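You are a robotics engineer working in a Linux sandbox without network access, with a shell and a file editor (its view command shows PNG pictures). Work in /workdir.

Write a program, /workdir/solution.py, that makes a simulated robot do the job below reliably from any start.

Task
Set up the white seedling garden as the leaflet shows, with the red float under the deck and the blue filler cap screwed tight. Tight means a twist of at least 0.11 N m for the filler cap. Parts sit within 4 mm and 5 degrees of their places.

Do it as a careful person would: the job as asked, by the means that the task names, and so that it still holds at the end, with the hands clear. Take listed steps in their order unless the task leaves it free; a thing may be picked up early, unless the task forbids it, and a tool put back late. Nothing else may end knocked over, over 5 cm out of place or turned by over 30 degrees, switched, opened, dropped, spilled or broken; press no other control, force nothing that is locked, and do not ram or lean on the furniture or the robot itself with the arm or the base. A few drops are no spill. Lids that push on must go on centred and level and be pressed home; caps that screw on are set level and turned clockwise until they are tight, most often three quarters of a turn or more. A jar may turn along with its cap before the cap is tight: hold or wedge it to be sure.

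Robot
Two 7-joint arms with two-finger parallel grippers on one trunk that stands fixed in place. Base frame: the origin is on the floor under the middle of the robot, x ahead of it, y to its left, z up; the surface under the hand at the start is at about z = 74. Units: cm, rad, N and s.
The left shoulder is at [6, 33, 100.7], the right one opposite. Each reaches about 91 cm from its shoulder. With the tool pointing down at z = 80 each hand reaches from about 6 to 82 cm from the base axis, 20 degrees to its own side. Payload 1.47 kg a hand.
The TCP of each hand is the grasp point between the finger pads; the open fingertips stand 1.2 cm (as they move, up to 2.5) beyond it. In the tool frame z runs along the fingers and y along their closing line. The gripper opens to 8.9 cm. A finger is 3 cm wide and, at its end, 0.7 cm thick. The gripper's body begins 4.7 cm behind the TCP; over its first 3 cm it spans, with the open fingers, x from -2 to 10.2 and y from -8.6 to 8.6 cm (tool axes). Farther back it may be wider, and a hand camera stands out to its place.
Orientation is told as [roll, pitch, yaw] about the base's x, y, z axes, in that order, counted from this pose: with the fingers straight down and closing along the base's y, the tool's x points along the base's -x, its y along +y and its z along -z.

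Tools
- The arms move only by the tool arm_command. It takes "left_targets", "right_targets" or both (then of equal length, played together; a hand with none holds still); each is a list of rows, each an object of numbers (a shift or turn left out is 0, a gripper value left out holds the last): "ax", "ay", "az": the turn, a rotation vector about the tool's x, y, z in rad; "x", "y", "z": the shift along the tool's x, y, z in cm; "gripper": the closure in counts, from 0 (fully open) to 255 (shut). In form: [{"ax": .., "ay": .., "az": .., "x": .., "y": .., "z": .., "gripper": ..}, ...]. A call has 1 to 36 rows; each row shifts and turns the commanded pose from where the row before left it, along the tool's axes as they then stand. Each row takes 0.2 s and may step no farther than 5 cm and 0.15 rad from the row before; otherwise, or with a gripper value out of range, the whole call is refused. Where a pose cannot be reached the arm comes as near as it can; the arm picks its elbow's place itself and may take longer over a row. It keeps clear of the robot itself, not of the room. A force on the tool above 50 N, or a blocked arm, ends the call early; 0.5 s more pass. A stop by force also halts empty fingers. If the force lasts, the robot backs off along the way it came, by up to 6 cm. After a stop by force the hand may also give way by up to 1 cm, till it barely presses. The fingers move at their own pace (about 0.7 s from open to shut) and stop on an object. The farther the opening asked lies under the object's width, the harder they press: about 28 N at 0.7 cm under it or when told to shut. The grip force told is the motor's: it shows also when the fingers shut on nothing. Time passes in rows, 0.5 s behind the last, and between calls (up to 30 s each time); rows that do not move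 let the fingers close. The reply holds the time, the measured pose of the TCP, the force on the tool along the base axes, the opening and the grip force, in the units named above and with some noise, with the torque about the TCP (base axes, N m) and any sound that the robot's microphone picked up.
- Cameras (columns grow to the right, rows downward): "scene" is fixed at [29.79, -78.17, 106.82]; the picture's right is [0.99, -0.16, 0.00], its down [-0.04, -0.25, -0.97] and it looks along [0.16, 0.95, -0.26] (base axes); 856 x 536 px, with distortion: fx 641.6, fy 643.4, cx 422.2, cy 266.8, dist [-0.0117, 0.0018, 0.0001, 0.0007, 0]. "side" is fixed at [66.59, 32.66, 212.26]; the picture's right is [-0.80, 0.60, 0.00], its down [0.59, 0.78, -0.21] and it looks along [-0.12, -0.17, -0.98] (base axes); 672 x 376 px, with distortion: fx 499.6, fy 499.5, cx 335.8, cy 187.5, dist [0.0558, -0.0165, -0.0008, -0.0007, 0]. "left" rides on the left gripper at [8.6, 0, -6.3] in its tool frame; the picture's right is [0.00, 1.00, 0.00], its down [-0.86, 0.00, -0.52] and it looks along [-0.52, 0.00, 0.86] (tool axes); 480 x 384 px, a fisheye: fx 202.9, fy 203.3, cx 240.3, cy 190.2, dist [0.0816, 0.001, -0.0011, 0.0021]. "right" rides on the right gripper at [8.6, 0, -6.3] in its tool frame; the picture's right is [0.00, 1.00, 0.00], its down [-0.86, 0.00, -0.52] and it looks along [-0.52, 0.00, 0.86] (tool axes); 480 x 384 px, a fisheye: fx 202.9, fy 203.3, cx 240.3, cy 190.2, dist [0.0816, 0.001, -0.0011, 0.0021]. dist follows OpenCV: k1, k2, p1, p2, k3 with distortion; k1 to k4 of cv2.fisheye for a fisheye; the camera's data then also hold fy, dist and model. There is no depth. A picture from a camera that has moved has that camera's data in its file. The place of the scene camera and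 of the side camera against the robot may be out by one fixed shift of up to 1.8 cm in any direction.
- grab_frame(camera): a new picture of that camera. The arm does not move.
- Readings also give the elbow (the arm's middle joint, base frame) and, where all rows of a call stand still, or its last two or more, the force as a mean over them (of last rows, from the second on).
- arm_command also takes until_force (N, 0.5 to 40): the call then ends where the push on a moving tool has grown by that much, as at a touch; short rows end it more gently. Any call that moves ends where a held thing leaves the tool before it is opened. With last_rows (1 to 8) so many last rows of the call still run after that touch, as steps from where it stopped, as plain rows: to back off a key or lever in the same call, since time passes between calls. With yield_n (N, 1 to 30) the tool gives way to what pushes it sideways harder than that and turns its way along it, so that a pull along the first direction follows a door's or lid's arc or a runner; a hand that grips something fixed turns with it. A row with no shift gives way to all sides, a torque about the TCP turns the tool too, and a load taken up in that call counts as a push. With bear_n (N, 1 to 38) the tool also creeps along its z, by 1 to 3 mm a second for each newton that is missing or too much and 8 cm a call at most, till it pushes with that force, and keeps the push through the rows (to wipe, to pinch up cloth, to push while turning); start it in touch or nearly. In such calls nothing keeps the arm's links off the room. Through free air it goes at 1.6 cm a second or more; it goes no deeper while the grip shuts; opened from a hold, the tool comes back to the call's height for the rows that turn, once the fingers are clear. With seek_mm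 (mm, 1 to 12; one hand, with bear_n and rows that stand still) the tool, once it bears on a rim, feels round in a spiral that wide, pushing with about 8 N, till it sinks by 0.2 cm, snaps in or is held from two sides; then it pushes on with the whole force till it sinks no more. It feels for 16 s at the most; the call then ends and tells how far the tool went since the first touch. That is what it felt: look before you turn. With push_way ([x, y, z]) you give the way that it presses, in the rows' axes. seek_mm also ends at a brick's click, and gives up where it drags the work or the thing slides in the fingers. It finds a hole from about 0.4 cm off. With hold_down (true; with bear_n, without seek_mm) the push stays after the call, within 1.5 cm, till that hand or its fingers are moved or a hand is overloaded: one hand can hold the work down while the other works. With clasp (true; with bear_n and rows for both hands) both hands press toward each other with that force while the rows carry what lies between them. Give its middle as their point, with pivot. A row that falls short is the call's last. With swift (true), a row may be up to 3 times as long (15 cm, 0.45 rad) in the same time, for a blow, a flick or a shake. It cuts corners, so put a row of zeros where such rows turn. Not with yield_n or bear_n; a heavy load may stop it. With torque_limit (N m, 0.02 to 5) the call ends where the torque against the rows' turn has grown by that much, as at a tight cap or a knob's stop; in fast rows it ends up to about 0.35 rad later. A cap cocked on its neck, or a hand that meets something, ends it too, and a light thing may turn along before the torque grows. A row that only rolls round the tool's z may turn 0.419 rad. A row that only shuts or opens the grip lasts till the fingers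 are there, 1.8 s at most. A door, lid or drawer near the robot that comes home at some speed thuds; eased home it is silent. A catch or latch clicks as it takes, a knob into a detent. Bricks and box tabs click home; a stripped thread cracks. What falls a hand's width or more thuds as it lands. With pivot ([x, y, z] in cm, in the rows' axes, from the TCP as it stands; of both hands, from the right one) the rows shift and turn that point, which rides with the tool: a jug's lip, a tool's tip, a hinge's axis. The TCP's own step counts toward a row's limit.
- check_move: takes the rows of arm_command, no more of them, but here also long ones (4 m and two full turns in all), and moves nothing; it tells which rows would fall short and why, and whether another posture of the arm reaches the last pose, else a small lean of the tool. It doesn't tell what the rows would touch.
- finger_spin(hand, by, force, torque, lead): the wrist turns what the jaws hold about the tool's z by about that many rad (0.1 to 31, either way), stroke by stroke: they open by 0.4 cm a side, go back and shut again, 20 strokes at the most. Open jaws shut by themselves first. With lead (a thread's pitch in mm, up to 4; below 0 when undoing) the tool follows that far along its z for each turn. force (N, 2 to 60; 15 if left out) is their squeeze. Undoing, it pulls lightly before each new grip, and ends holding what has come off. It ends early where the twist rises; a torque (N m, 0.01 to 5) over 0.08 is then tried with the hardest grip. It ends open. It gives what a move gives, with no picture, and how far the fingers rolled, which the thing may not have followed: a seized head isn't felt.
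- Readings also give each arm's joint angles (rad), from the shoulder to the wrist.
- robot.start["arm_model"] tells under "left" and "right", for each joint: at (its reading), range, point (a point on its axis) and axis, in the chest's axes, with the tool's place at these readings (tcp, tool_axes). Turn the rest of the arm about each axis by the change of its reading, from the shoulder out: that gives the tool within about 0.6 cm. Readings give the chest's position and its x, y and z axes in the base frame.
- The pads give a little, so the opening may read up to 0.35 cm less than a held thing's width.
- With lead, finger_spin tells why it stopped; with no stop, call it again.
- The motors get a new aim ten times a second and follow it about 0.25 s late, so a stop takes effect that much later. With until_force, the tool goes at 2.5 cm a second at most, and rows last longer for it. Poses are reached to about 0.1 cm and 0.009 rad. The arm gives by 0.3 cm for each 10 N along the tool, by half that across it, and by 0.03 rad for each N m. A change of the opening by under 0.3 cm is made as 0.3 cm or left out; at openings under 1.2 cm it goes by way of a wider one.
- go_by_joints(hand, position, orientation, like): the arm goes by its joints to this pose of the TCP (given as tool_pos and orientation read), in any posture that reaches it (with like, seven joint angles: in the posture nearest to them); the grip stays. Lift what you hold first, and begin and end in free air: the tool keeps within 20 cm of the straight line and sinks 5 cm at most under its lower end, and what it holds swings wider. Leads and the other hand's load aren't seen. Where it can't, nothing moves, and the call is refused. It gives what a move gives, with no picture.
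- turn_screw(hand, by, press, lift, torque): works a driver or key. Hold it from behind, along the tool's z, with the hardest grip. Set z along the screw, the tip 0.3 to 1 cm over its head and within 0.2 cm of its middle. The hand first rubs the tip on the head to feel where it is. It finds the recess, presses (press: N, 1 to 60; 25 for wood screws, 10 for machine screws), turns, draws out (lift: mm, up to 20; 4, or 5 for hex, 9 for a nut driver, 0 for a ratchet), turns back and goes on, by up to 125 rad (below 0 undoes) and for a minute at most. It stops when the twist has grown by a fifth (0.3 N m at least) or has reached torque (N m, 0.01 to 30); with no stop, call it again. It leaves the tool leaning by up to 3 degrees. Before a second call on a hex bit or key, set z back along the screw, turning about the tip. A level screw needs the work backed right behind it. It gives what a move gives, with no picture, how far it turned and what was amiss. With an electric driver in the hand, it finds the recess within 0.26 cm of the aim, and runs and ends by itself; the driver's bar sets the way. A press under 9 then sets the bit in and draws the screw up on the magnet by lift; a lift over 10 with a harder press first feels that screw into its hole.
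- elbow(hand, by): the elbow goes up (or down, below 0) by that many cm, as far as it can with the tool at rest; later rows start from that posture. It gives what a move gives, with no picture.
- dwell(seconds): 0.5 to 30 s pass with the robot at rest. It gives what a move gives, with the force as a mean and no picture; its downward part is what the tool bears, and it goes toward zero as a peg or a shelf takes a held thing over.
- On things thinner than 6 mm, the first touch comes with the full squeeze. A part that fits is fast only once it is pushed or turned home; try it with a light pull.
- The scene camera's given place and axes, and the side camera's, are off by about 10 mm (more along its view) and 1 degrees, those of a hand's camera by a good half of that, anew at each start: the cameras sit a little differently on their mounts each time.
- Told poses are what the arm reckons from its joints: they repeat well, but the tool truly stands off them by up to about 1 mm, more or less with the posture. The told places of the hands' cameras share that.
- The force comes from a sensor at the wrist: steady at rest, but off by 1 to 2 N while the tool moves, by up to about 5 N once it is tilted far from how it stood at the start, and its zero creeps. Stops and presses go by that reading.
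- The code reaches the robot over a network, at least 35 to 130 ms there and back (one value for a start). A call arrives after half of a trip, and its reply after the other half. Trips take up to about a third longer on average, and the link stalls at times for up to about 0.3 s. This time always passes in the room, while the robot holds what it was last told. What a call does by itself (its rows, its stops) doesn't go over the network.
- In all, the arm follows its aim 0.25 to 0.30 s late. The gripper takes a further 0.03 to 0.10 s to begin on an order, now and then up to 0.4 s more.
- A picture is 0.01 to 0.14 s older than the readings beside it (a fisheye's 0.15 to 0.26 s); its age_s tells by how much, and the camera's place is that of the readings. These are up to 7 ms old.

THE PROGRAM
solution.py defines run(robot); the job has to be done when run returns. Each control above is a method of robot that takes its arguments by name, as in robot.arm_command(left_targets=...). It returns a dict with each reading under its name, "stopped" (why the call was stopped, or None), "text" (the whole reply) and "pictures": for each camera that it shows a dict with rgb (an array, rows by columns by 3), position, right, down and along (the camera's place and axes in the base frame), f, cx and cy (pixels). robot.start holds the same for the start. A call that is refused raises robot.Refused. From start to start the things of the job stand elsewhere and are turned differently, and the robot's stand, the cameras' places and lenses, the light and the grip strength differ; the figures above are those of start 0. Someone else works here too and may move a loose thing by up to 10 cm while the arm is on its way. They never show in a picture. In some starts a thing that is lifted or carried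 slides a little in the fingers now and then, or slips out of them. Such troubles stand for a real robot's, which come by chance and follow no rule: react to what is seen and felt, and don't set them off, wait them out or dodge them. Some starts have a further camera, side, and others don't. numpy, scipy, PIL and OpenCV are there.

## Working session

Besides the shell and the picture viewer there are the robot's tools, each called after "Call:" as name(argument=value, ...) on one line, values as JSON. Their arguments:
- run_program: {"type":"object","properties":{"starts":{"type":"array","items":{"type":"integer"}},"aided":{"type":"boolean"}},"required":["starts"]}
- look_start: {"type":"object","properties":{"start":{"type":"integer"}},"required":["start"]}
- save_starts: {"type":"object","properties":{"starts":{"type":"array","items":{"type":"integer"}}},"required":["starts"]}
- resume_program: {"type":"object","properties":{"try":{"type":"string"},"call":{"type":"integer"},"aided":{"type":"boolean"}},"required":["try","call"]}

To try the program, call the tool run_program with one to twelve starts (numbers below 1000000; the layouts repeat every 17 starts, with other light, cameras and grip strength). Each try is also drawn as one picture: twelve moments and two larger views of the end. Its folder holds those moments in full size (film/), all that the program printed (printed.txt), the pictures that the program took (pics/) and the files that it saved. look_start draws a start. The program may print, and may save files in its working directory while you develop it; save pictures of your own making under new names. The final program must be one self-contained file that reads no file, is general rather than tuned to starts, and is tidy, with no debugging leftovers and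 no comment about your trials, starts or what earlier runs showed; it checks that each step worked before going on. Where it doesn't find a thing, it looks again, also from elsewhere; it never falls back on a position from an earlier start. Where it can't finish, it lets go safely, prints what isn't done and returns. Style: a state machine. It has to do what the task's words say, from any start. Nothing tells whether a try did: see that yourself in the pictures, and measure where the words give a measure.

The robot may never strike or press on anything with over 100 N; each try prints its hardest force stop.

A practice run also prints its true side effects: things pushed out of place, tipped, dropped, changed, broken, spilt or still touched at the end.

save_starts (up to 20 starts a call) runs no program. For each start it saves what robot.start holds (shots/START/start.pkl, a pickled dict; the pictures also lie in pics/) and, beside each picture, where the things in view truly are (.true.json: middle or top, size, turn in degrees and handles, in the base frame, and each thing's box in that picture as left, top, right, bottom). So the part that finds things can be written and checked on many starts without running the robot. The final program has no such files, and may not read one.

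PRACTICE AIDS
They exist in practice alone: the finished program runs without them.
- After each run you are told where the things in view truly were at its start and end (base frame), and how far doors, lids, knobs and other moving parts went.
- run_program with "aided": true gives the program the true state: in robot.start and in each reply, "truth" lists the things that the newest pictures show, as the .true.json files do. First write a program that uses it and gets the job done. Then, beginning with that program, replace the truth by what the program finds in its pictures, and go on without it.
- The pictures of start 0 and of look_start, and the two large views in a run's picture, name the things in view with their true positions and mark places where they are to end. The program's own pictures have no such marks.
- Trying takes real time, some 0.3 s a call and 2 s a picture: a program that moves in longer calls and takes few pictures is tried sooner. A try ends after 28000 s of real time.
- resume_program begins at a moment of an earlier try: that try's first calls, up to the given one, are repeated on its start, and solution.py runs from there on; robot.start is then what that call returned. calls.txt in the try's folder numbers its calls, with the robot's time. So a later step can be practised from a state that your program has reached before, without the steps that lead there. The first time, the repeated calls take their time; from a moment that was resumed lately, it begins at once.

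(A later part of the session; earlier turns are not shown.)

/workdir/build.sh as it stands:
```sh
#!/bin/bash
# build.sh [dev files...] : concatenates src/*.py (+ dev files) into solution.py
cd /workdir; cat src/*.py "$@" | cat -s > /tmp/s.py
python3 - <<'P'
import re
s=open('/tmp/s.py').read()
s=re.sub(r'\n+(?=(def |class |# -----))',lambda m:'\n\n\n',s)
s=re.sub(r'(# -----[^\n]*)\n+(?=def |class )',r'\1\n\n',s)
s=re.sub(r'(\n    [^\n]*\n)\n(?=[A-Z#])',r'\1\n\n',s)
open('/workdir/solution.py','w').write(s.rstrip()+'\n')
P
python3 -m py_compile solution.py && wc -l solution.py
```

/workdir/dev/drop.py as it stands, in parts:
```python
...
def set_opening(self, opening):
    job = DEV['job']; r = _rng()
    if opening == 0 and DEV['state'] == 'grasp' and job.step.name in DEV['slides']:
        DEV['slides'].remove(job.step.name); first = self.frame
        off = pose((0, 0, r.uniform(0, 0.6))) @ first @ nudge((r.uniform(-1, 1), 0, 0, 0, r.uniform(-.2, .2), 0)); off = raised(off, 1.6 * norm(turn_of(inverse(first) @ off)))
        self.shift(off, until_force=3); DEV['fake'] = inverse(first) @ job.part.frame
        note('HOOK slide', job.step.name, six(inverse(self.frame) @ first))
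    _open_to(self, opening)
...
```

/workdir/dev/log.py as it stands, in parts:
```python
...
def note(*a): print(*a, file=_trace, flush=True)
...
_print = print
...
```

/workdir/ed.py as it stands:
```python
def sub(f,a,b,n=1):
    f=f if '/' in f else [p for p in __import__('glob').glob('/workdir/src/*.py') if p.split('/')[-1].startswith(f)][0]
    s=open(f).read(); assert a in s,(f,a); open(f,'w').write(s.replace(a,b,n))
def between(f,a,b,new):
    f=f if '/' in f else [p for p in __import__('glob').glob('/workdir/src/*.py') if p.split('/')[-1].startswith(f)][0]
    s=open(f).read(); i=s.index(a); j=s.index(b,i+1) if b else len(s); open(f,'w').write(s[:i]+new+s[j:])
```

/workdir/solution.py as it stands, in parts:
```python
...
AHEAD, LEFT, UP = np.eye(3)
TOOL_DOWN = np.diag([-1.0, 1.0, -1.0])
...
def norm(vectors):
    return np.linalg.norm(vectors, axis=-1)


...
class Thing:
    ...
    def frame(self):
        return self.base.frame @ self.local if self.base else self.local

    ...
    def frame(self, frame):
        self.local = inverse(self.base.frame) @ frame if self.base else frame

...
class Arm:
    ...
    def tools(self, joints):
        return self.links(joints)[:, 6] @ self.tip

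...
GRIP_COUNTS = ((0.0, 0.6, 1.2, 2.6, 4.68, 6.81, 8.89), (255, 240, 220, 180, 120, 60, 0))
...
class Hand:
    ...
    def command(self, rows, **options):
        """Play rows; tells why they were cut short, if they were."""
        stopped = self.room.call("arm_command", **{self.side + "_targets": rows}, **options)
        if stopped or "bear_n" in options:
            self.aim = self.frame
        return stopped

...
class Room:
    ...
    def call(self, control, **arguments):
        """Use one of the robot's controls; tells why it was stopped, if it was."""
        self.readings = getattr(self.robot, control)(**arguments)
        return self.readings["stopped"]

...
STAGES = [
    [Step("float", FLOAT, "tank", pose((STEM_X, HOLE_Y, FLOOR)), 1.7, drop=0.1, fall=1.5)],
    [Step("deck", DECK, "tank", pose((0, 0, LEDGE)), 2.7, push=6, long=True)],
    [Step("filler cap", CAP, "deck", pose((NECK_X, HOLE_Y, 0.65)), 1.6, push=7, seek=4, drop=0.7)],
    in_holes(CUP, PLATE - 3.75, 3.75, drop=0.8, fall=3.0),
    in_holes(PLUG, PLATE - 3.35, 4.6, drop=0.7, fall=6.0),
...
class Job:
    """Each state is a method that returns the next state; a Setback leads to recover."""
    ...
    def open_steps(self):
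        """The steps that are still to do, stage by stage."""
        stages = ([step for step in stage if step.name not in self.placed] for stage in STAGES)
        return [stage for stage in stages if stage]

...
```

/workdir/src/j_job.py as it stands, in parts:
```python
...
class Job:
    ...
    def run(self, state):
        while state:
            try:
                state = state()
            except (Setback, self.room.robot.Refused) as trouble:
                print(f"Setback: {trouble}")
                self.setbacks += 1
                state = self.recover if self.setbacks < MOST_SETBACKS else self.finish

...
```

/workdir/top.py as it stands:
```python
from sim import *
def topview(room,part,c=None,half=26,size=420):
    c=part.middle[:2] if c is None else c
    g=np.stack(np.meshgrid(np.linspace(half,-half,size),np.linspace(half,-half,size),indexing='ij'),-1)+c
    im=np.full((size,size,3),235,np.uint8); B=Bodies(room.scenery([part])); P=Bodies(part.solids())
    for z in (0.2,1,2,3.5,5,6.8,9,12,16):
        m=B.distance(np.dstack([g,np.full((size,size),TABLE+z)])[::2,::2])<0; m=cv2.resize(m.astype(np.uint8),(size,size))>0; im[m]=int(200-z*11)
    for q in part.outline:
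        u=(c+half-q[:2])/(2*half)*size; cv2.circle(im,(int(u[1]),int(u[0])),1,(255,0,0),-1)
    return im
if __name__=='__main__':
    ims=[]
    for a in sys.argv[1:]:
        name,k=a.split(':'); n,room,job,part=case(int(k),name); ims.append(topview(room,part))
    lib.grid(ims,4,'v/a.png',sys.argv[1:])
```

```bash
cd /workdir && cat > e13.py <<'E'
from ed import *
between('/workdir/dev/drop.py',"        u = r.uniform(0, .95)","        raise Setback",'''        mid = r.uniform(0.05, .95) * s[-1]; half = min(mid, s[-1] - mid, r.uniform(3, 9)); u = mid - half; k = max(np.searchsorted(s, u), 1)
        for joints in list(stops[1:k]) + [np.array([np.interp(u, s, c) for c in stops.T])]:
            tool = self.arm.tools(joints[None])[0]
            self.room.call("go_by_joints", hand=self.side, position=tool[:3, 3].tolist(), orientation=Rotation.from_matrix(tool[:3, :3] @ TOOL_DOWN).as_euler("xyz").tolist(), like=joints.tolist())
            self.trail.append(joints)
        way = (np.array([np.interp(mid + half, s, c) for c in places.T]) - tool[:3, 3]) / 5; way[2] = max(way[2], 0)
        d = dict(zip('xyz', (self.frame[:3, :3].T @ way).tolist()))
        note('HOOK drop', job.step.name, 'at', job.part.middle + 2.5 * way, 'speed', round(5 * norm(way)))
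        self.command([d, d, d, {**d, 'gripper': int(np.interp(self.opening + 2, *GRIP_COUNTS))}, d]); self.set_opening(0); self.aim = self.frame
''')
E
python3 e13.py; cat > dev/few.py <<'E'
# practice hook: only some stages; a failed stage is skipped
KEEP = [1, 6, 7, 8]
STAGES[:] = [STAGES[k] for k in KEEP]
NDROPS, WEIGHTS = 3, [1e-6, 1, 1, 1]
_finish = Job.finish
def finish(job):
    room = job.room; left = job.open_steps()
    if len(left) > 1 and 'deck' in room.placed and not any(h.riders for h in room.hands):
        note('HOOK GAVE UP', [s.name for s in left[0]]); _print('gave up', left[0][0].name)
        for s in left[0]: STAGES[[any(s is x for x in st) for st in STAGES].index(True)].remove(s)
        room.missing.clear(); job.setbacks, job.mirages, job.plan = 0, [], None
        return job.choose
    return _finish(job)
Job.finish = finish
E
sed -i 's/for s in left\[0\]: STAGES.*/STAGES[:] = [[s for s in st if not any(s is x for x in left[0])] for st in STAGES]/' dev/few.py; ./build.sh dev/log.py dev/drop.py dev/few.py && python3 -c "import ast;ast.parse(open('solution.py').read())"
```

```text
2328 solution.py
```

Call:
run_program(starts=[137,138,139,140,141,142,143,144], aided=true)

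```text
start 137: the program ran to its end; ended at 1340 s after 805 calls; force stops 0; side effects: none; picture: runs/035_start137/film.png
truly, at the start (base frame, cm): garden tank middle [63.3, -11.5, 77.5], turned -89.0 degrees; level float middle [38.7, -28.8, 78.1], turned 73.0 degrees; garden deck middle [39.5, -10.0, 75.1], turned -90.0 degrees; net cup middle [37.3, 21.5, 76.5], turned -102.0 degrees; seedling plug middle [38.4, 12.4, 76.6], turned 114.0 degrees; clear dome middle [38.7, 37.7, 76.3], turned -8.0 degrees; kale marker middle [52.6, -38.5, 77.5], turned -86.0 degrees; net cup middle [57.5, 26.4, 76.5], turned -126.0 degrees; seedling plug middle [32.2, 9.4, 76.6], turned -176.0 degrees; clear dome middle [45.9, 27.5, 76.3], turned 3.0 degrees; basil marker middle [57.6, -38.2, 77.5], turned -86.0 degrees; net cup middle [60.2, 13.4, 76.5], turned -74.0 degrees; seedling plug middle [68.3, 40.6, 76.6], turned 67.0 degrees; clear dome middle [51.6, 15.1, 76.3], turned 12.0 degrees; chard marker middle [47.7, -38.8, 77.5], turned -86.0 degrees; lamp post middle [64.1, -35.1, 83.5], turned -86.0 degrees
truly, at the end (base frame, cm): garden tank middle [63.3, -11.5, 77.5], turned -89.0 degrees; level float middle [38.6, -28.9, 78.1], turned 73.0 degrees; garden deck middle [63.4, -11.5, 81.1], turned -89.0 degrees; net cup middle [37.3, 21.5, 76.5], turned -102.0 degrees; seedling plug middle [38.4, 12.4, 76.6], turned 114.0 degrees; clear dome middle [38.7, 37.7, 76.3], turned -8.0 degrees; kale marker middle [49.2, -28.5, 74.1], turned 106.0 degrees; net cup middle [57.5, 26.4, 76.5], turned -126.0 degrees; seedling plug middle [32.2, 9.4, 76.6], turned -176.0 degrees; clear dome middle [45.9, 27.5, 76.3], turned 3.0 degrees; basil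 marker middle [59.3, -11.6, 83.0], turned -89.0 degrees; net cup middle [60.2, 13.4, 76.5], turned -74.0 degrees; seedling plug middle [68.3, 40.6, 76.6], turned 67.0 degrees; clear dome middle [51.6, 15.1, 76.3], turned 12.0 degrees; chard marker middle [59.9, -18.4, 83.0], turned -89.0 degrees; lamp post middle [63.0, 4.8, 85.5], turned 61.0 degrees
gave up green marker
Not done: lamp bar

start 138: the program ran to its end; ended at 2071 s after 1114 calls; force stops 0; side effects: none; picture: runs/035_start138/film.png
truly, at the start (base frame, cm): garden tank middle [68.7, -10.6, 77.5], turned -93.0 degrees; level float middle [50.0, -27.3, 78.1], turned 56.0 degrees; garden deck middle [45.8, -7.7, 75.1], turned -89.0 degrees; net cup middle [78.5, 36.0, 76.5], turned 84.0 degrees; seedling plug middle [44.4, 29.1, 76.6], turned -170.0 degrees; clear dome middle [63.4, 19.8, 76.3], turned 75.0 degrees; kale marker middle [52.6, -35.9, 77.5], turned -91.0 degrees; net cup middle [41.3, 37.8, 76.5], turned 55.0 degrees; seedling plug middle [70.3, 16.9, 76.6], turned 82.0 degrees; clear dome middle [80.4, 13.5, 76.3], turned 56.0 degrees; basil marker middle [57.6, -35.9, 77.5], turned -91.0 degrees; net cup middle [49.1, 15.6, 76.5], turned -176.0 degrees; seedling plug middle [56.1, 26.5, 76.6], turned 116.0 degrees; clear dome middle [55.3, 38.6, 76.3], turned 85.0 degrees; chard marker middle [47.6, -35.8, 77.5], turned -91.0 degrees; lamp post middle [64.2, -33.3, 83.5], turned -91.0 degrees
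truly, at the end (base frame, cm): garden tank middle [68.7, -10.6, 77.5], turned -93.0 degrees; level float middle [50.0, -27.3, 78.1], turned 56.0 degrees; garden deck middle [68.7, -10.6, 81.1], turned -93.0 degrees; net cup middle [78.5, 36.0, 76.5], turned 84.0 degrees; seedling plug middle [44.4, 29.1, 76.6], turned -170.0 degrees; clear dome middle [63.4, 19.8, 76.3], turned 75.0 degrees; kale marker middle [65.3, -3.7, 83.0], turned -93.0 degrees; net cup middle [41.3, 37.8, 76.5], turned 55.0 degrees; seedling plug middle [70.3, 16.9, 76.6], turned 82.0 degrees; clear dome middle [80.4, 13.5, 76.3], turned 56.0 degrees; basil marker middle [65.0, -10.4, 83.0], turned -93.0 degrees; net cup middle [49.2, 15.5, 76.5], turned -174.0 degrees; seedling plug middle [56.1, 26.5, 76.6], turned 116.0 degrees; clear dome middle [55.3, 38.6, 76.3], turned 85.0 degrees; chard marker middle [64.6, -17.2, 83.0], turned -93.0 degrees; lamp post middle [69.5, 5.4, 85.5], turned 57.0 degrees
gave up post at the cap's end
Not done: lamp bar

start 139: the program ran to its end; ended at 1379 s after 706 calls; force stops 0; side effects: none; picture: runs/035_start139/film.png
truly, at the start (base frame, cm): garden tank middle [67.4, -6.4, 77.5], turned -98.0 degrees; level float middle [43.9, -24.8, 78.1], turned 142.0 degrees; garden deck middle [42.6, -2.8, 75.1], turned -91.0 degrees; net cup middle [46.7, 18.3, 76.5], turned -80.0 degrees; seedling plug middle [47.7, 30.0, 76.6], turned -159.0 degrees; clear dome middle [44.1, 41.7, 76.3], turned 122.0 degrees; kale marker middle [56.0, -34.5, 77.5], turned -92.0 degrees; net cup middle [40.0, 29.0, 76.5], turned 166.0 degrees; seedling plug middle [62.3, 30.1, 76.6], turned -37.0 degrees; clear dome middle [55.5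, 45.7, 76.3], turned -114.0 degrees; basil marker middle [61.0, -34.7, 77.5], turned -92.0 degrees; net cup middle [64.7, 20.0, 76.5], turned -91.0 degrees; seedling plug middle [75.9, 25.5, 76.6], turned 69.0 degrees; clear dome middle [82.6, 34.4, 76.3], turned 125.0 degrees; chard marker middle [51.0, -34.4, 77.5], turned -92.0 degrees; lamp post middle [67.6, -32.2, 83.5], turned -92.0 degrees
truly, at the end (base frame, cm): garden tank middle [67.4, -6.4, 77.5], turned -98.0 degrees; level float middle [43.9, -24.8, 78.1], turned 142.0 degrees; garden deck middle [67.3, -6.4, 81.1], turned -98.0 degrees; net cup middle [46.7, 18.3, 76.5], turned -80.0 degrees; seedling plug middle [47.7, 30.0, 76.6], turned -159.0 degrees; clear dome middle [44.1, 41.7, 76.3], turned 122.0 degrees; kale marker middle [64.3, 1.0, 83.0], turned -98.0 degrees; net cup middle [40.0, 29.0, 76.5], turned 166.0 degrees; seedling plug middle [62.3, 30.1, 76.6], turned -37.0 degrees; clear dome middle [55.5, 45.7, 76.3], turned -114.0 degrees; basil marker middle [63.3, -5.8, 83.0], turned -98.0 degrees; net cup middle [64.7, 20.0, 76.5], turned -91.0 degrees; seedling plug middle [75.9, 25.5, 76.6], turned 69.0 degrees; clear dome middle [82.6, 34.4, 76.3], turned 125.0 degrees; chard marker middle [62.7, -12.5, 83.0], turned -98.0 degrees; lamp post middle [65.1, -22.6, 85.5], turned -68.0 degrees
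gave up post at the cap's end
Not done: lamp bar

start 140: the program ran to its end; ended at 2125 s after 1058 calls; force stops 0; side effects: none; picture: runs/035_start140/film.png
truly, at the start (base frame, cm): garden tank middle [62.9, 3.7, 77.5], turned -84.0 degrees; level float middle [34.9, -14.2, 78.1], turned 172.0 degrees; garden deck middle [38.8, 7.3, 75.1], turned -91.0 degrees; net cup middle [43.2, 28.5, 76.5], turned -95.0 degrees; seedling plug middle [48.7, 37.7, 76.6], turned 138.0 degrees; clear dome middle [34.6, 33.7, 76.3], turned 69.0 degrees; kale marker middle [52.9, -21.5, 77.5], turned -94.0 degrees; net cup middle [57.5, 31.0, 76.5], turned -61.0 degrees; seedling plug middle [70.3, 31.3, 76.6], turned -143.0 degrees; clear dome middle [76.3, 42.7, 76.3], turned 78.0 degrees; basil marker middle [57.9, -21.8, 77.5], turned -94.0 degrees; net cup middle [49.9, 48.8, 76.5], turned -36.0 degrees; seedling plug middle [61.9, 39.8, 76.6], turned 109.0 degrees; clear dome middle [36.4, 53.1, 76.3], turned -147.0 degrees; chard marker middle [47.9, -21.2, 77.5], turned -94.0 degrees; lamp post middle [64.7, -19.5, 83.5], turned -94.0 degrees
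truly, at the end (base frame, cm): garden tank middle [62.9, 3.7, 77.5], turned -84.0 degrees; level float middle [34.9, -14.2, 78.1], turned 172.0 degrees; garden deck middle [62.9, 3.6, 81.1], turned -84.0 degrees; net cup middle [43.2, 28.5, 76.5], turned -95.0 degrees; seedling plug middle [48.7, 37.7, 76.6], turned 138.0 degrees; clear dome middle [34.6, 33.7, 76.3], turned 69.0 degrees; kale marker middle [54.2, -17.3, 76.2], turned -124.0 degrees; net cup middle [57.5, 31.0, 76.5], turned -61.0 degrees; seedling plug middle [70.3, 31.3, 76.6], turned -143.0 degrees; clear dome middle [76.3, 42.7, 76.3], turned 78.0 degrees; basil marker middle [59.3, 3.3, 83.0], turned -84.0 degrees; net cup middle [49.9, 48.8, 76.5], turned -36.0 degrees; seedling plug middle [61.9, 39.8, 76.6], turned 109.0 degrees; clear dome middle [36.4, 53.1, 76.3], turned -147.0 degrees; chard marker middle [60.0, -3.5, 83.0], turned -84.0 degrees; lamp post middle [61.3, 19.9, 85.5], turned 36.0 degrees
The green marker is nowhere to be seen.
gave up green marker
gave up post at the cap's end
Not done: lamp bar

start 141: the program ran to its end; ended at 1695 s after 812 calls; force stops 0; side effects: garden float on the floor; garden cup0 on the floor; picture: runs/035_start141/film.png
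truly, at the start (base frame, cm): garden tank middle [66.8, -1.6, 77.5], turned -86.0 degrees; level float middle [45.9, -18.6, 78.1], turned 153.0 degrees; garden deck middle [43.9, 0.1, 75.1], turned -89.0 degrees; net cup middle [42.3, 26.0, 76.5], turned -83.0 degrees; seedling plug middle [58.1, 44.4, 76.6], turned 26.0 degrees; clear dome middle [56.0, 30.9, 76.3], turned -2.0 degrees; kale marker middle [57.3, -28.2, 77.5], turned -82.0 degrees; net cup middle [52.2, 21.6, 76.5], turned -67.0 degrees; seedling plug middle [41.7, 37.8, 76.6], turned -113.0 degrees; clear dome middle [66.4, 38.6, 76.3], turned 50.0 degrees; basil marker middle [62.2, -27.5, 77.5], turned -82.0 degrees; net cup middle [70.2, 22.8, 76.5], turned 50.0 degrees; seedling plug middle [44.4, 51.2, 76.6], turned 32.0 degrees; clear dome middle [84.5, 36.1, 76.3], turned -87.0 degrees; chard marker middle [52.3, -28.9, 77.5], turned -82.0 degrees; lamp post middle [68.4, -23.9, 83.5], turned -82.0 degrees
truly, at the end (base frame, cm): garden tank middle [66.8, -1.6, 77.5], turned -86.0 degrees; level float middle [23.7, -20.0, 0.9], turned -43.0 degrees; garden deck middle [66.9, -1.6, 81.1], turned -86.0 degrees; net cup middle [58.9, -8.2, 2.2], turned -143.0 degrees; seedling plug middle [58.1, 44.4, 76.6], turned 26.0 degrees; clear dome middle [56.0, 30.9, 76.3], turned -2.0 degrees; kale marker middle [62.8, 5.0, 83.0], turned -86.0 degrees; net cup middle [44.2, 34.6, 76.5], turned 57.0 degrees; seedling plug middle [41.6, 37.8, 76.6], turned -113.0 degrees; clear dome middle [66.4, 38.6, 76.3], turned 50.0 degrees; basil marker middle [63.1, -1.9, 83.0], turned -86.0 degrees; net cup middle [70.2, 22.8, 76.5], turned 50.0 degrees; seedling plug middle [44.4, 51.2, 76.6], turned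 32.0 degrees; clear dome middle [84.5, 36.1, 76.3], turned -87.0 degrees; chard marker middle [63.8, -8.6, 83.0], turned -86.0 degrees; lamp post middle [37.8, -18.8, 74.7], turned -82.0 degrees
gave up post at the cap's end
The float is nowhere to be seen.
Not done: lamp bar

start 142: the program ran to its end; ended at 1226 s after 693 calls; force stops 0; side effects: none; picture: runs/035_start142/film.png
truly, at the start (base frame, cm): garden tank middle [73.2, 4.8, 77.5], turned -90.0 degrees; level float middle [45.2, -14.5, 78.1], turned -16.0 degrees; garden deck middle [50.7, 5.2, 75.1], turned -83.0 degrees; net cup middle [49.5, 33.4, 76.5], turned -163.0 degrees; seedling plug middle [52.9, 56.2, 76.6], turned -163.0 degrees; clear dome middle [65.2, 38.3, 76.3], turned -80.0 degrees; kale marker middle [59.3, -20.3, 77.5], turned -92.0 degrees; net cup middle [84.1, 43.4, 76.5], turned -158.0 degrees; seedling plug middle [73.4, 36.9, 76.6], turned -158.0 degrees; clear dome middle [53.3, 24.9, 76.3], turned 7.0 degrees; basil marker middle [64.3, -20.5, 77.5], turned -92.0 degrees; net cup middle [74.3, 27.5, 76.5], turned 96.0 degrees; seedling plug middle [64.8, 31.2, 76.6], turned -88.0 degrees; clear dome middle [54.6, 46.1, 76.3], turned 119.0 degrees; chard marker middle [54.3, -20.2, 77.5], turned -92.0 degrees; lamp post middle [71.0, -18.0, 83.5], turned -92.0 degrees
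truly, at the end (base frame, cm): garden tank middle [73.2, 4.8, 77.5], turned -90.0 degrees; level float middle [45.2, -14.5, 78.1], turned -16.0 degrees; garden deck middle [73.2, 4.8, 81.1], turned -90.0 degrees; net cup middle [49.5, 33.4, 76.5], turned -163.0 degrees; seedling plug middle [52.9, 56.2, 76.6], turned -163.0 degrees; clear dome middle [65.2, 38.3, 76.3], turned -80.0 degrees; kale marker middle [69.4, 11.7, 83.0], turned -90.0 degrees; net cup middle [84.1, 43.4, 76.5], turned -158.0 degrees; seedling plug middle [73.4, 36.9, 76.6], turned -158.0 degrees; clear dome middle [53.3, 24.9, 76.3], turned 7.0 degrees; basil marker middle [67.5, -6.4, 76.3], turned -88.0 degrees; net cup middle [74.3, 27.5, 76.5], turned 96.0 degrees; seedling plug middle [64.8, 31.2, 76.6], turned -88.0 degrees; clear dome middle [54.6, 46.1, 76.3], turned 119.0 degrees; chard marker middle [69.4, -2.0, 83.0], turned -90.0 degrees; lamp post middle [73.4, 21.1, 85.5], turned 0.0 degrees
The purple marker is nowhere to be seen.
gave up purple marker
The garden is set up.

start 143: the program ran to its end; ended at 970 s after 584 calls; force stops 0; side effects: none; picture: runs/035_start143/film.png
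truly, at the start (base frame, cm): garden tank middle [51.8, -9.8, 77.5], turned -86.0 degrees; level float middle [32.2, -36.8, 78.1], turned -26.0 degrees; garden deck middle [28.8, -13.9, 75.1], turned -89.0 degrees; net cup middle [23.2, 21.9, 76.5], turned -30.0 degrees; seedling plug middle [24.2, 7.1, 76.6], turned 22.0 degrees; clear dome middle [32.6, 12.7, 76.3], turned 173.0 degrees; kale marker middle [44.6, -37.8, 77.5], turned -84.0 degrees; net cup middle [47.0, 16.5, 76.5], turned -113.0 degrees; seedling plug middle [76.5, 18.6, 76.6], turned 75.0 degrees; clear dome middle [36.1, 24.0, 76.3], turned 157.0 degrees; basil marker middle [49.6, -37.3, 77.5], turned -84.0 degrees; net cup middle [52.5, 27.4, 76.5], turned 123.0 degrees; seedling plug middle [67.9, 28.3, 76.6], turned 134.0 degrees; clear dome middle [57.6, 35.9, 76.3], turned 8.0 degrees; chard marker middle [39.7, -38.3, 77.5], turned -84.0 degrees; lamp post middle [55.9, -33.9, 83.5], turned -84.0 degrees
truly, at the end (base frame, cm): garden tank middle [51.8, -9.8, 77.5], turned -86.0 degrees; level float middle [32.2, -36.8, 78.1], turned -26.0 degrees; garden deck middle [51.9, -9.8, 81.1], turned -86.0 degrees; net cup middle [23.2, 21.9, 76.5], turned -30.0 degrees; seedling plug middle [24.2, 7.1, 76.6], turned 22.0 degrees; clear dome middle [32.5, 12.6, 76.3], turned 173.0 degrees; kale marker middle [47.0, -24.5, 75.2], turned -176.0 degrees; net cup middle [48.5, 17.2, 76.5], turned -104.0 degrees; seedling plug middle [76.5, 18.6, 76.6], turned 75.0 degrees; clear dome middle [36.1, 24.0, 76.3], turned 157.0 degrees; basil marker middle [49.6, -37.3, 77.5], turned -84.0 degrees; net cup middle [52.5, 27.4, 76.5], turned 123.0 degrees; seedling plug middle [67.9, 28.3,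 76.6], turned 134.0 degrees; clear dome middle [57.6, 35.9, 76.3], turned 8.0 degrees; chard marker middle [39.6, -38.3, 77.5], turned -84.0 degrees; lamp post middle [50.8, 6.5, 85.5], turned -42.0 degrees
gave up green marker
The garden is set up.

start 144: the program ran to its end; ended at 1303 s after 697 calls; force stops 0; side effects: none; picture: runs/035_start144/film.png
truly, at the start (base frame, cm): garden tank middle [64.6, -6.9, 77.5], turned -91.0 degrees; level float middle [46.4, -31.0, 78.1], turned 65.0 degrees; garden deck middle [42.3, -5.5, 75.1], turned -90.0 degrees; net cup middle [46.4, 18.4, 76.5], turned 6.0 degrees; seedling plug middle [45.0, 25.2, 76.6], turned 8.0 degrees; clear dome middle [42.7, 36.8, 76.3], turned -149.0 degrees; kale marker middle [57.0, -34.5, 77.5], turned -89.0 degrees; net cup middle [62.3, 21.5, 76.5], turned -140.0 degrees; seedling plug middle [39.1, 26.4, 76.6], turned -36.0 degrees; clear dome middle [78.3, 28.5, 76.3], turned 18.0 degrees; basil marker middle [62.0, -34.4, 77.5], turned -89.0 degrees; net cup middle [51.5, 42.6, 76.5], turned -88.0 degrees; seedling plug middle [58.0, 34.1, 76.6], turned 71.0 degrees; clear dome middle [84.3, 37.8, 76.3], turned -96.0 degrees; chard marker middle [52.0, -34.5, 77.5], turned -89.0 degrees; lamp post middle [68.5, -31.5, 83.5], turned -89.0 degrees
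truly, at the end (base frame, cm): garden tank middle [64.6, -6.9, 77.5], turned -91.0 degrees; level float middle [46.4, -31.0, 78.1], turned 65.0 degrees; garden deck middle [64.6, -6.8, 81.1], turned -91.0 degrees; net cup middle [46.4, 18.4, 76.5], turned 6.0 degrees; seedling plug middle [45.0, 25.2, 76.6], turned 8.0 degrees; clear dome middle [42.7, 36.8, 76.3], turned -149.0 degrees; kale marker middle [57.2, -1.0, 74.1], turned -158.0 degrees; net cup middle [62.3, 21.5, 76.5], turned -140.0 degrees; seedling plug middle [39.1, 26.4, 76.6], turned -36.0 degrees; clear dome middle [78.3, 28.5, 76.3], turned 18.0 degrees; basil marker middle [60.9, -6.8, 83.0], turned -91.0 degrees; net cup middle [51.5, 42.6, 76.5], turned -88.0 degrees; seedling plug middle [58.0, 34.1, 76.6], turned 71.0 degrees; clear dome middle [84.3, 37.8, 76.3], turned -96.0 degrees; chard marker middle [60.7, -13.6, 83.0], turned -91.0 degrees; lamp post middle [64.4, -23.2, 85.5], turned -86.0 degrees
The green marker is nowhere to be seen.
gave up green marker
The garden is set up.
```

```bash
cd /workdir
for n in 137 138 139 140; do echo == $n; grep "HOOK\|PIN\|SAY\|APPROACH\|PUT_DOWN\|Trace\|leant\|hardest" runs/035_start$n/trace.txt | sed 's/  */ /g; s/Setback: //; s/APPROACH t=[0-9]*/A/' | grep -v "arm was stopped" | cut -c1-110; done
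```

```text
== 137
HOOK plan ['lamp bar', 'green marker', "post at the float's end"] []
[46] A deck [39.48 -9.85] right tilt 0.15
[90] A green marker [ 52.51 -38.33] right tilt 0.00
HOOK drop green marker at [ 57.66 -13.29 87.01] speed 15
 PIN green marker True [54.31 -9.6 74.14] lean 1.57 e [0. 0.2 0. ]
[130] A lamp bar [50.66 -8.39] right tilt 0.00 DRAW
[140] A purple marker [ 57.64 -38.01] right tilt 0.00
[170] A yellow marker [ 47.59 -38.57] right tilt 0.00
[200] A green marker [ 52.29 -10.7 ] right tilt 1.57 DRAW
[210] A green marker [ 47.72 -10.58] left tilt 1.57
SAY the green marker isn't where it was
 PIN green marker True [ 49.93 -16.47 74.14] lean 1.57 e [0. 0. 0.]
[243] A green marker [ 47.91 -17.58] left tilt 1.57 DRAW
[253] A green marker [ 43.44 -17.93] left tilt 0.97
 PIN green marker True [ 53.88 -31. 74.14] lean 1.57 e [-0. 0.1 0. ]
[311] A green marker [ 51.67 -31.64] right tilt 1.57 DRAW
[321] A green marker [ 47.71 -29.31] right tilt 1.27
SAY the fingers didn't close on the green marker
 PIN green marker True [ 49.17 -27.04 74.14] lean 1.57 e [-0. 0.2 0. ]
[366] A green marker [ 46.89 -27.32] right tilt 1.27
SAY the fingers didn't close on the green marker
HOOK GAVE UP ['green marker']
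[389] A post at the float's end [ 64.42 -40.19] right tilt 0.15
HOOK drop post at the float's end at [ 44.49 -18.72 105.06] speed 6
 PIN post True [ 75.97 -71.94 74.68] lean 1.57 
[436] A post at the float's end [ 64.04 -34.99] right tilt 0.15
SAY No hand has a way to take the post from where it seems to be.
 PIN post False [74.87 -9.26 74.68] lean 1.57 
 PIN post False [ 79.67 -19.81 88.9 ] lean 0.00 
 PIN post True [51.12 -7.64 74.68] lean 1.57 
[524] A post at the cap's end [55.79 -0.54] left tilt 1.27
[584] A lamp bar [41.06 -8.25] right tilt 0.00
HOOK drop lamp bar at [ 56.84 -10.37 94.53] speed 15
 PIN lamp bar True [ 77.39 -63.99 74.62] lean 0.01 
SAY No hand has a way to take the lamp bar from where it seems to be.
 PIN lamp bar True [ 46.49 -11.97 75.31] lean 0.01 
[659] A lamp bar [ 46.48 -11.96] right tilt 0.00
SAY the lamp bar seems to have slid in the fingers
[702] PUT_DOWN t=1173
 PIN lamp bar True [ 77.41 -59.95 74.57] lean 0.01 
SAY No hand has a way to take the lamp bar from where it seems to be.
 PIN lamp bar True [ 46.83 -11.1 75.32] lean 0.02 
[755] A lamp bar [ 46.8 -11.08] right tilt 0.00
SAY the lamp bar seems to have slid in the fingers
[798] PUT_DOWN t=1329
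SAY Not done: lamp bar
== 138
HOOK plan ['green marker', "post at the float's end", 'lamp bar'] []
[51] A deck [45.8 -7.85] right tilt 0.15
[95] A green marker [ 52.37 -35.92] right tilt 0.00
HOOK drop green marker at [ 62.84 -10.7 87.15] speed 11
 PIN green marker True [59.46 -7.48 74.14] lean 1.57 e [-0. -0.2 0. ]
[135] A lamp bar [56.1 -9.79] right tilt 0.00 DRAW
[145] A purple marker [ 57.51 -36.24] right tilt 0.00
[175] A yellow marker [ 47.47 -36.01] right tilt 0.00
[205] A green marker [58.39 -9.51] right tilt 1.57 DRAW
[215] A green marker [53.76 -9.51] right tilt 0.97
SAY the fingers didn't close on the green marker
 PIN green marker True [53.5 -7.69 74.14] lean 1.57 e [-0. -0.2 -0.1]
[253] A green marker [51.92 -9.36] left tilt 0.97
[301] A post at the float's end [ 64.14 -39.18] right tilt 0.30
HOOK drop post at the float's end at [ 63.9 -36.44 98.94] speed 11
 PIN post False [ 80.01 -72.37 75.18] lean 1.56 
 PIN post False [ 80.7 -54.24 74.8 ] lean 1.56 
 PIN post True [ 80.73 -66.11 74.68] lean 1.57 
[365] A post at the float's end [ 64.25 -33.77] right tilt 0.30
SAY No hand has a way to take the post from where it seems to be.
 PIN post False [ 98.02 -42.45 74.68] lean 1.57 
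 PIN post False [100.92 -42.22 74.68] lean 1.57 
 PIN post False [ 78.3 -68.59 85.41] lean 1.24 
 PIN post False [ 78.31 -26.37 74.68] lean 1.57 
 PIN post False [ 79.96 -13.35 74.05] lean 1.58 
 PIN post False [ 63.88 -10.49 81.08] lean 1.57 
 PIN post True [82.23 -3.16 74.68] lean 1.57 
SAY No hand has a way to take the post from where it seems to be.
 PIN post True [81.75 -7.65 74.68] lean 1.57 
SAY No hand has a way to take the post from where it seems to be.
 PIN post False [ 80.85 -16.83 74.68] lean 1.57 
 PIN post False [69.65 5.55 88.9 ] lean 0.00 e [ 0.1 -0.1 3.4]
 PIN post False [ 80.16 -73.67 74.68] lean 1.57 
 PIN post False [ 64.14 -11.74 81.08] lean 1.57 
 PIN post False [ 89.05 -44.33 74.27] lean 0.32 
 PIN post False [ 79.5 -13.58 74.68] lean 1.57 
 PIN post True [ 80.64 -70.24 74.67] lean 1.56 
SAY No hand has a way to take the post from where it seems to be.
 PIN post False [ 72.24 -10.05 81.08] lean 1.57 
 PIN post False [ 94.3 -43.94 74.68] lean 1.57 
 PIN post False [106.35 -33.76 81.08] lean 1.57 
 PIN post True [101.1 -44.39 74.68] lean 1.57 
SAY No hand has a way to take the post from where it seems to be.
 PIN post False [ 80.91 -74.11 74.4 ] lean 1.55 
 PIN post False [ 79.54 -13.51 74.68] lean 1.57 
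 PIN post False [69.66 5.56 88.9 ] lean 0.00 e [ 0.2 -0.1 3.4]
 PIN post False [100.22 -39.18 85.96] lean 1.98 
 PIN post True [101.25 -53.68 74.68] lean 1.57 
SAY No hand has a way to take the post from where it seems to be.
 PIN post False [ 80.38 -73.85 74.68] lean 1.57 
 PIN post False [ 80.93 -16.29 74.68] lean 1.57 
 PIN post True [69.55 5.61 88.9 ] lean 0.00 e [ 0.1 -0.1 3.4]
 PIN post False [64.14 -9.9 81.08] lean 1.57 
 PIN post True [101.32 -53.6 74.68] lean 1.57 
SAY No hand has a way to take the post from where it seems to be.
HOOK GAVE UP ["post at the cap's end"]
[728] A lamp bar [47.33 -4.94] right tilt 0.00
HOOK drop lamp bar at [55.76 -7.38 90.34] speed 12
 PIN lamp bar True [58.09 -7.65 75.8 ] lean 0.00 
[773] A lamp bar [58.09 -7.65] right tilt 0.00 DRAW
[783] A lamp bar [53.33 -7.58] right tilt 0.00
SAY the lamp bar seems to have slid in the fingers
[893] PUT_DOWN t=1744
 PIN lamp bar True [53.57 -6.61 75.8 ] lean 0.00 
[918] A lamp bar [53.57 -6.61] right tilt 0.00
SAY the lamp bar seems to have slid in the fingers
[1019] PUT_DOWN t=1929
 PIN lamp bar True [53.48 -6.78 75.8 ] lean 0.00 
[1044] A lamp bar [53.48 -6.78] right tilt 0.00
SAY the lamp bar seems to have slid in the fingers
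SAY Not done: lamp bar
== 139
HOOK plan ["post at the cap's end", 'purple marker', 'lamp bar'] []
[46] A deck [42.65 -2.87] right tilt 0.15
[91] A green marker [ 55.89 -34.56] right tilt 0.00
[123] A purple marker [ 60.97 -34.74] right tilt 0.00
HOOK drop purple marker at [ 61.19 -31.15 86.54] speed 7
 PIN purple marker True [ 62.52 -26.97 74.14] lean 1.57 e [ 0. -0.1 0. ]
[163] A purple marker [ 62.68 -29.27] right tilt 1.57
[200] A yellow marker [ 50.93 -34.42] right tilt 0.00
[238] A post at the float's end [ 67.52 -37.62] right tilt 0.38
[272] A post at the cap's end [ 67.67 -32.29] right tilt 0.00
HOOK drop post at the cap's end at [ 65.55 -23.54 92.58] speed 2
 PIN post False [69.7 9.57 88.9 ] lean 0.00 
 PIN post True [ 80.92 -53.44 74.68] lean 1.57 
SAY No hand has a way to take the post from where it seems to be.
 PIN post True [ 80.95 -46.58 74.68] lean 1.57 
SAY No hand has a way to take the post from where it seems to be.
 PIN post False [110.55 -16.92 74.68] lean 1.57 
 PIN post False [79.06 -0.06 81.08] lean 1.57 
 PIN post False [100.94 -48.42 74.68] lean 1.57 
 PIN post False [62.69 -7.05 81.08] lean 1.57 
 PIN post True [ 81.02 -71.58 74.68] lean 1.57 
SAY No hand has a way to take the post from where it seems to be.
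 PIN post False [78.28 7.01 74.68] lean 1.57 
 PIN post False [80.19 10.69 74.68] lean 1.57 
 PIN post True [101.56 -46.66 74.68] lean 1.57 
SAY No hand has a way to take the post from where it seems to be.
 PIN post False [ 92.71 -25.24 82.5 ] lean 0.00 
 PIN post False [61.2 -6.84 81.08] lean 1.57 
 PIN post True [ 80.86 -69.94 74.68] lean 1.57 
SAY No hand has a way to take the post from where it seems to be.
 PIN post False [78.42 9.05 74.68] lean 1.57 
 PIN post False [78.71 11.2 74.68] lean 1.57 
 PIN post True [ 80.62 -75.75 74.68] lean 1.57 
SAY No hand has a way to take the post from where it seems to be.
HOOK GAVE UP ["post at the cap's end"]
[532] A lamp bar [54.69 -4.14] right tilt 0.00
HOOK drop lamp bar at [64.65 -5.24 98.71] speed 6
 PIN lamp bar False [79.47 51.58 75.8 ] lean 0.00 
 PIN lamp bar True [ 96.92 -37.94 75.8 ] lean 0.00 
 PIN lamp bar True [ 82.39 -55.85 74.55] lean 0.01 
SAY No hand has a way to take the lamp bar from where it seems to be.
 PIN lamp bar True [80.63 -4.63 74.56] lean 0.02 
SAY No hand has a way to take the lamp bar from where it seems to be.
 PIN lamp bar True [ 97.29 -38.27 75.8 ] lean 0.00 
SAY No hand has a way to take the lamp bar from where it seems to be.
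 PIN lamp bar True [ 82.31 -50.87 74.68] lean 0.01 
SAY No hand has a way to take the lamp bar from where it seems to be.
 PIN lamp bar True [80.97 -0.47 74.52] lean 0.02 
SAY No hand has a way to take the lamp bar from where it seems to be.
 PIN lamp bar False [66.26 -7.46 82.2 ] lean 0.00 
 PIN lamp bar False [ 65.99 -10.3 82.2 ] lean 0.00 
 PIN lamp bar True [ 81.23 -67.3 75.8 ] lean 0.00 
SAY No hand has a way to take the lamp bar from where it seems to be.
SAY Not done: lamp bar
== 140
HOOK plan ['green marker', "post at the float's end", 'lamp bar'] []
[47] A deck [38.84 7.37] left tilt 0.15
[91] A green marker [ 52.9 -21.37] right tilt 0.00
HOOK drop green marker at [ 54.37 -14.52 86.79] speed 9
 PIN green marker False [ 79.26 -66.25 74.14] lean 1.57 
 PIN green marker True [ 54.43 -17.34 75.76] lean 1.51 e [ 0.1 -0. -0.4]
[147] A lamp bar [51.41 5.06] right tilt 0.00 DRAW
[157] A purple marker [ 57.98 -21.73] right tilt 0.00
[187] A yellow marker [ 47.98 -21.12] right tilt 0.00
SAY No hand has a way to take the green marker from where it seems to be.
 PIN green marker False [57.47 2.12 77.48] lean 1.51 
 PIN green marker False [ 60.46 -54.18 74.14] lean 1.57 
 PIN green marker False [ 77.18 -66.88 77.34] lean 0.47 
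 PIN green marker False [ 37.74 -35.29 76.3 ] lean 0.00 
 PIN green marker False [ 46.64 -47.25 74.13] lean 1.57 
 PIN green marker False [ 78.42 -52.65 74.14] lean 1.57 
SAY The green marker is nowhere to be seen.
HOOK GAVE UP ['green marker']
[345] A post at the float's end [ 64.48 -24.76] right tilt 0.38
HOOK drop post at the float's end at [ 62.45 -2.07 100.46] speed 11
 PIN post True [ 76.03 -41.49 74.68] lean 1.57 
[389] A post at the float's end [ 64.83 -19.61] right tilt 0.38
SAY No hand has a way to take the post from where it seems to be.
 PIN post True [ 76.06 -61.39 74.68] lean 1.57 
SAY No hand has a way to take the post from where it seems to be.
 PIN post True [ 76.05 -36.4 74.68] lean 1.57 
SAY No hand has a way to take the post from where it seems to be.
 PIN post False [66.75 0.56 88.42] lean 1.51 
 PIN post False [61.13 4.8 81.08] lean 1.57 
 PIN post True [61.32 19.85 88.9 ] lean 0.00 e [0. 0.1 3.4]
 PIN post False [58.39 3.91 81.15] lean 1.61 
 PIN post True [ 89.92 -29.46 82.5 ] lean 0.00 
 PIN post True [ 76.02 -50.5 74.68] lean 1.57 
SAY No hand has a way to take the post from where it seems to be.
 PIN post False [ 59.66 -12.55 88.9 ] lean 0.00 
 PIN post False [ 79.59 -61.41 82.14] lean 1.64 
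 PIN post True [61.32 19.81 88.9 ] lean 0.00 e [0. 0. 3.4]
 PIN post False [58.33 3.26 81.08] lean 1.57 
 PIN post False [57.61 6.11 81.74] lean 1.58 
 PIN post False [ 85.92 -19.62 74.68] lean 1.57 
 PIN post False [95.97 28.82 74.68] lean 1.57 
 PIN post False [86.11 22.69 74.68] lean 1.57 
 PIN post False [ 86.97 -20.23 80.61] lean 0.33 
 PIN post False [58.63 -2.71 74.68] lean 1.57 
 PIN post False [ 96.36 -35.42 74.68] lean 1.57 
 PIN post False [57.56 9.37 81.38] lean 1.57 
 PIN post True [77.16 -7.43 74.68] lean 1.57 
SAY No hand has a way to take the post from where it seems to be.
 PIN post True [ 76.06 -57.84 74.68] lean 1.57 
SAY No hand has a way to take the post from where it seems to be.
 PIN post True [ 76.03 -45.7 74.68] lean 1.57 
SAY No hand has a way to take the post from where it seems to be.
HOOK GAVE UP ["post at the cap's end"]
[727] A lamp bar [47. 5.21] left tilt 0.00
HOOK drop lamp bar at [61.36 3.38 99.68] speed 3
 PIN lamp bar False [70.9 60.08 75.8 ] lean 0.00 
 PIN lamp bar False [74.38 60.03 75.8 ] lean 0.00 
 PIN lamp bar True [ 77.55 -45.52 74.45] lean 0.02 
SAY No hand has a way to take the lamp bar from where it seems to be.
 PIN lamp bar True [ 77.42 -52.09 74.67] lean 0.02 
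SAY No hand has a way to take the lamp bar from where it seems to be.
 PIN lamp bar False [43.51 58.31 75.8 ] lean 0.00 
 PIN lamp bar True [79.35 11.66 74.55] lean 0.01 
SAY No hand has a way to take the lamp bar from where it seems to be.
 PIN lamp bar True [ 92.8 -28.41 75.64] lean 0.05 
 PIN lamp bar True [60.32 16.29 82.02] lean 0.07 
[883] A lamp bar [60.19 16.28] left tilt 0.00
SAY the lamp bar isn't in its seat
 PIN lamp bar False [71.7 60.1 75.8] lean 0.00 
 PIN lamp bar True [67.04 11.42 81.22] lean 0.01 
[958] A lamp bar [67.05 11.41] left tilt 0.00
SAY the lamp bar seems to have slid in the fingers
[1052] PUT_DOWN t=2115
SAY Not done: lamp bar
```

```bash
cd /workdir && for n in 141 142 143 144; do echo == $n; grep "HOOK\|PIN.*True\|PIN.* e \|SAY\|APPROACH\|PUT_DOWN\|Trace\|leant\|hardest" runs/035_start$n/trace.txt | sed 's/  */ /g; s/Setback: //; s/APPROACH t=[0-9]*/A/' | grep -v "arm was stopped\|No hand" | cut -c1-100; done
```

```text
== 141
HOOK plan ["post at the cap's end", 'yellow marker', 'lamp bar'] []
[46] A deck [43.87 0.21] left tilt 0.15
[90] A green marker [ 57.23 -28.07] right tilt 0.00
[122] A purple marker [ 62.24 -27.38] right tilt 0.00
[152] A yellow marker [ 52.29 -28.77] right tilt 0.00
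HOOK drop yellow marker at [ 54.76 -24.54 86.69] speed 6
 PIN yellow marker True [ 56.69 -21.01 74.14] lean 1.57 e [-0. 0.1 0. ]
[190] A lamp bar [53.63 -1.55] right tilt 0.00 DRAW
[200] A yellow marker [ 54.41 -20.66] right tilt 1.57 DRAW
[210] A yellow marker [ 50.39 -18.32] right tilt 1.27
SAY the fingers didn't close on the yellow marker
 PIN yellow marker True [ 52.06 -19.8 74.14] lean 1.57 e [ 0.1 0.1 -0.1]
[254] A yellow marker [ 49.77 -20.04] left tilt 1.57
[299] A post at the float's end [ 69.23 -29.01] right tilt 0.38
[334] A post at the cap's end [ 68.45 -23.92] right tilt 0.00
HOOK drop post at the cap's end at [ 68.23 -19.19 92.56] speed 3
 PIN post True [ 80.95 -53.43 74.68] lean 1.57 
 PIN post True [ 80.95 -43.99 74.68] lean 1.57 
 PIN post True [ 80.58 -74.5 74.68] lean 1.57 
 PIN post True [ 80.95 -48.48 74.68] lean 1.57 
 PIN post True [ 80.91 -60.06 74.68] lean 1.57 
 PIN post True [106.46 -51.45 74.68] lean 1.57 
HOOK GAVE UP ["post at the cap's end"]
[596] A lamp bar [49.55 0.84] left tilt 0.15
HOOK drop lamp bar at [61.15 -1.27 96.4 ] speed 11
 PIN lamp bar True [51.54 1.17 74.18] lean 0.04 
 PIN net cup False [70.11 22.92 77.21] lean 0.00 e [-0.1 0.1 0. ]
 PIN net cup True [44.1 34.62 77.21] lean 0.00 e [-0.1 0. 0. ]
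 PIN net cup False [44.07 34.64 77.21] lean 0.00 e [-0.1 0. -0. ]
SAY The float is nowhere to be seen.
SAY Not done: lamp bar
== 142
HOOK plan ['purple marker', 'lamp bar', "post at the float's end"] []
[47] A deck [50.54 5.21] left tilt 0.15
[91] A green marker [ 59.13 -20.26] right tilt 0.45
[124] A purple marker [ 64.24 -20.44] right tilt 0.30
HOOK drop purple marker at [66.77 -8.23 86.79] speed 12
 PIN purple marker True [67.09 -6.32 76.3 ] lean 0.00 e [-0.1 0.1 0. ]
[163] A lamp bar [61.8 8.97] left tilt 0.00 DRAW
[175] A yellow marker [ 54.22 -20.07] right tilt 0.15
 PIN purple marker False [67.15 -6.34 76.3 ] lean 0.00 e [-0. 0.1 0. ]
SAY The purple marker is nowhere to be seen.
HOOK GAVE UP ['purple marker']
[329] A post at the float's end [ 70.85 -23.27] right tilt 0.78
HOOK drop post at the float's end at [ 69.46 -23.48 97.97] speed 11
 PIN post True [ 85.76 -61.29 74.68] lean 1.57 
[365] A post at the float's end [ 70.94 -17.94] right tilt 0.78
SAY the post seems to have slid in the fingers
 PIN post True [ 54.21 -31.14 74.68] lean 1.57 
[463] A post at the cap's end [ 45.72 -30.8 ] right tilt 0.97
SAY the hand met something on its way to the post
 PIN post True [ 54.22 -31.14 74.68] lean 1.57 
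[496] A post at the cap's end [ 45.73 -30.78] right tilt 0.97
SAY the post seems to have slid in the fingers
[537] PUT_DOWN t=979
 PIN post True [48.7 1.13 82.5 ] lean 0.00 
[562] A post at the cap's end [48.7 1.13] right tilt 0.15
[600] A lamp bar [57.88 6.58] left tilt 0.69
HOOK drop lamp bar at [62.03 5.68 91.4 ] speed 16
 PIN lamp bar True [64.11 5.05 75.8 ] lean 0.00 
[639] A lamp bar [64.11 5.05] left tilt 0.00 DRAW
[649] A lamp bar [59.54 4.98] left tilt 0.69
SAY The garden is set up.
== 143
HOOK plan ['lamp bar', "post at the float's end", 'green marker'] []
[46] A deck [ 28.62 -13.89] right tilt 0.15
SAY the deck isn't where it was
 PIN deck True [ 31.54 -17.7 74.75] lean 0.00 e [-0.2 0. -0. ]
[80] A deck [ 31.54 -17.7 ] right tilt 0.15
[124] A green marker [ 44.43 -37.75] right tilt 0.00
HOOK drop green marker at [ 46.11 -20.5 86.91] speed 10
 PIN green marker True [ 27.27 -49.93 76.55] lean 1.03 
[163] A green marker [ 27.73 -51.84] right tilt 1.57 ASIDE
SAY the fingers didn't close on the green marker
 PIN green marker True [ 28.12 -49.88 75.41] lean 0.37 
[198] A green marker [ 28.32 -50.69] right tilt 0.15
SAY the green marker isn't where it was
 PIN green marker True [ 28.06 -49.93 75.2 ] lean 0.34 
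[221] A green marker [ 28.18 -50.69] right tilt 0.15
SAY the green marker isn't where it was
 PIN green marker True [ 28.06 -49.91 75.22] lean 0.30 
[244] A green marker [ 28.18 -50.59] right tilt 0.15
SAY the green marker isn't where it was
 PIN green marker True [ 28.07 -49.94 75.18] lean 0.29 
[272] A green marker [ 28.2 -50.57] right tilt 0.30
SAY the green marker isn't where it was
 PIN green marker True [ 28.06 -49.94 75.18] lean 0.28 
[295] A green marker [ 28.17 -50.56] right tilt 0.30
SAY the green marker isn't where it was
HOOK GAVE UP ['green marker', 'purple marker', 'yellow marker']
[303] A post at the float's end [ 56.38 -39.2 ] right tilt 0.00
HOOK drop post at the float's end at [51.3 2.65 94.7 ] speed 7
 PIN post True [38.51 10.41 74.68] lean 1.57 
[351] A post [32.89 16.8 ] right tilt 1.57 DRAW
[361] A post at the cap's end [30.22 20.74] left tilt 1.57
[425] A post at the float's end [ 55.89 -34.04] right tilt 0.00
[466] A lamp bar [ 39.88 -10.1 ] right tilt 0.00
HOOK drop lamp bar at [48.64 -9.87 97.18] speed 7
 PIN lamp bar True [49.03 -9.64 82.76] lean 0.01 
 PIN plug False [67.77 28.4 77.77] lean 0.00 e [-0.1 0.1 0. ]
 PIN plug True [76.41 18.65 77.77] lean 0.00 e [-0.1 0. 0. ]
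[540] A lamp bar [49.02 -9.64] right tilt 0.00
SAY The garden is set up.
== 144
HOOK plan ["post at the cap's end", 'lamp bar', 'green marker'] []
[46] A deck [42.31 -5.38] right tilt 0.15
[90] A green marker [ 56.84 -34.25] right tilt 0.00
HOOK drop green marker at [60.03 -7.68 87. ] speed 16
 PIN green marker False [57.21 -0.83 74.13] lean 1.57 e [0. 0.2 0. ]
 PIN green marker True [ 42.11 -45.01 75.15] lean 0.53 
[160] A green marker [ 42.92 -45.86] right tilt 0.15
SAY the hand met something on its way to the green marker
 PIN green marker True [ 42.26 -44.59 75.35] lean 0.43 
[189] A green marker [ 43.1 -45.06] right tilt 0.00
SAY the green marker isn't where it was
 PIN green marker True [ 41.6 -44.32 76.48] lean 2.70 
[217] A purple marker [ 61.97 -34.25] right tilt 0.00
[247] A yellow marker [ 51.98 -34.38] right tilt 0.00
 PIN green marker False [57.18 -0.95 74.14] lean 1.57 e [-0. 0. 0.]
SAY The green marker is nowhere to be seen.
HOOK GAVE UP ['green marker']
[444] A post at the float's end [ 68.69 -36.76] right tilt 0.30
[478] A post at the cap's end [ 68.66 -31.55] right tilt 0.00
HOOK drop post at the cap's end at [ 67.04 -28.23 92.42] speed 7
 PIN post True [ 80.9 -71.36 74.68] lean 1.57 
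 PIN post True [ 80.9 -64.34 74.68] lean 1.57 
 PIN post True [ 66.09 -26.79 82.5 ] lean 0.00 e [-0.1 0.2 0. ]
[561] A post at the cap's end [ 66.09 -26.79] right tilt 0.00
[596] A lamp bar [54.11 -1.89] right tilt 0.00 DRAW
[606] A lamp bar [49.55 -1.89] right tilt 0.00
HOOK drop lamp bar at [50.39 -1.89 86.29] speed 4
 PIN lamp bar True [50.98 -2.14 75.8 ] lean 0.00 
[652] A lamp bar [50.98 -2.14] right tilt 0.00
SAY The garden is set up.
```

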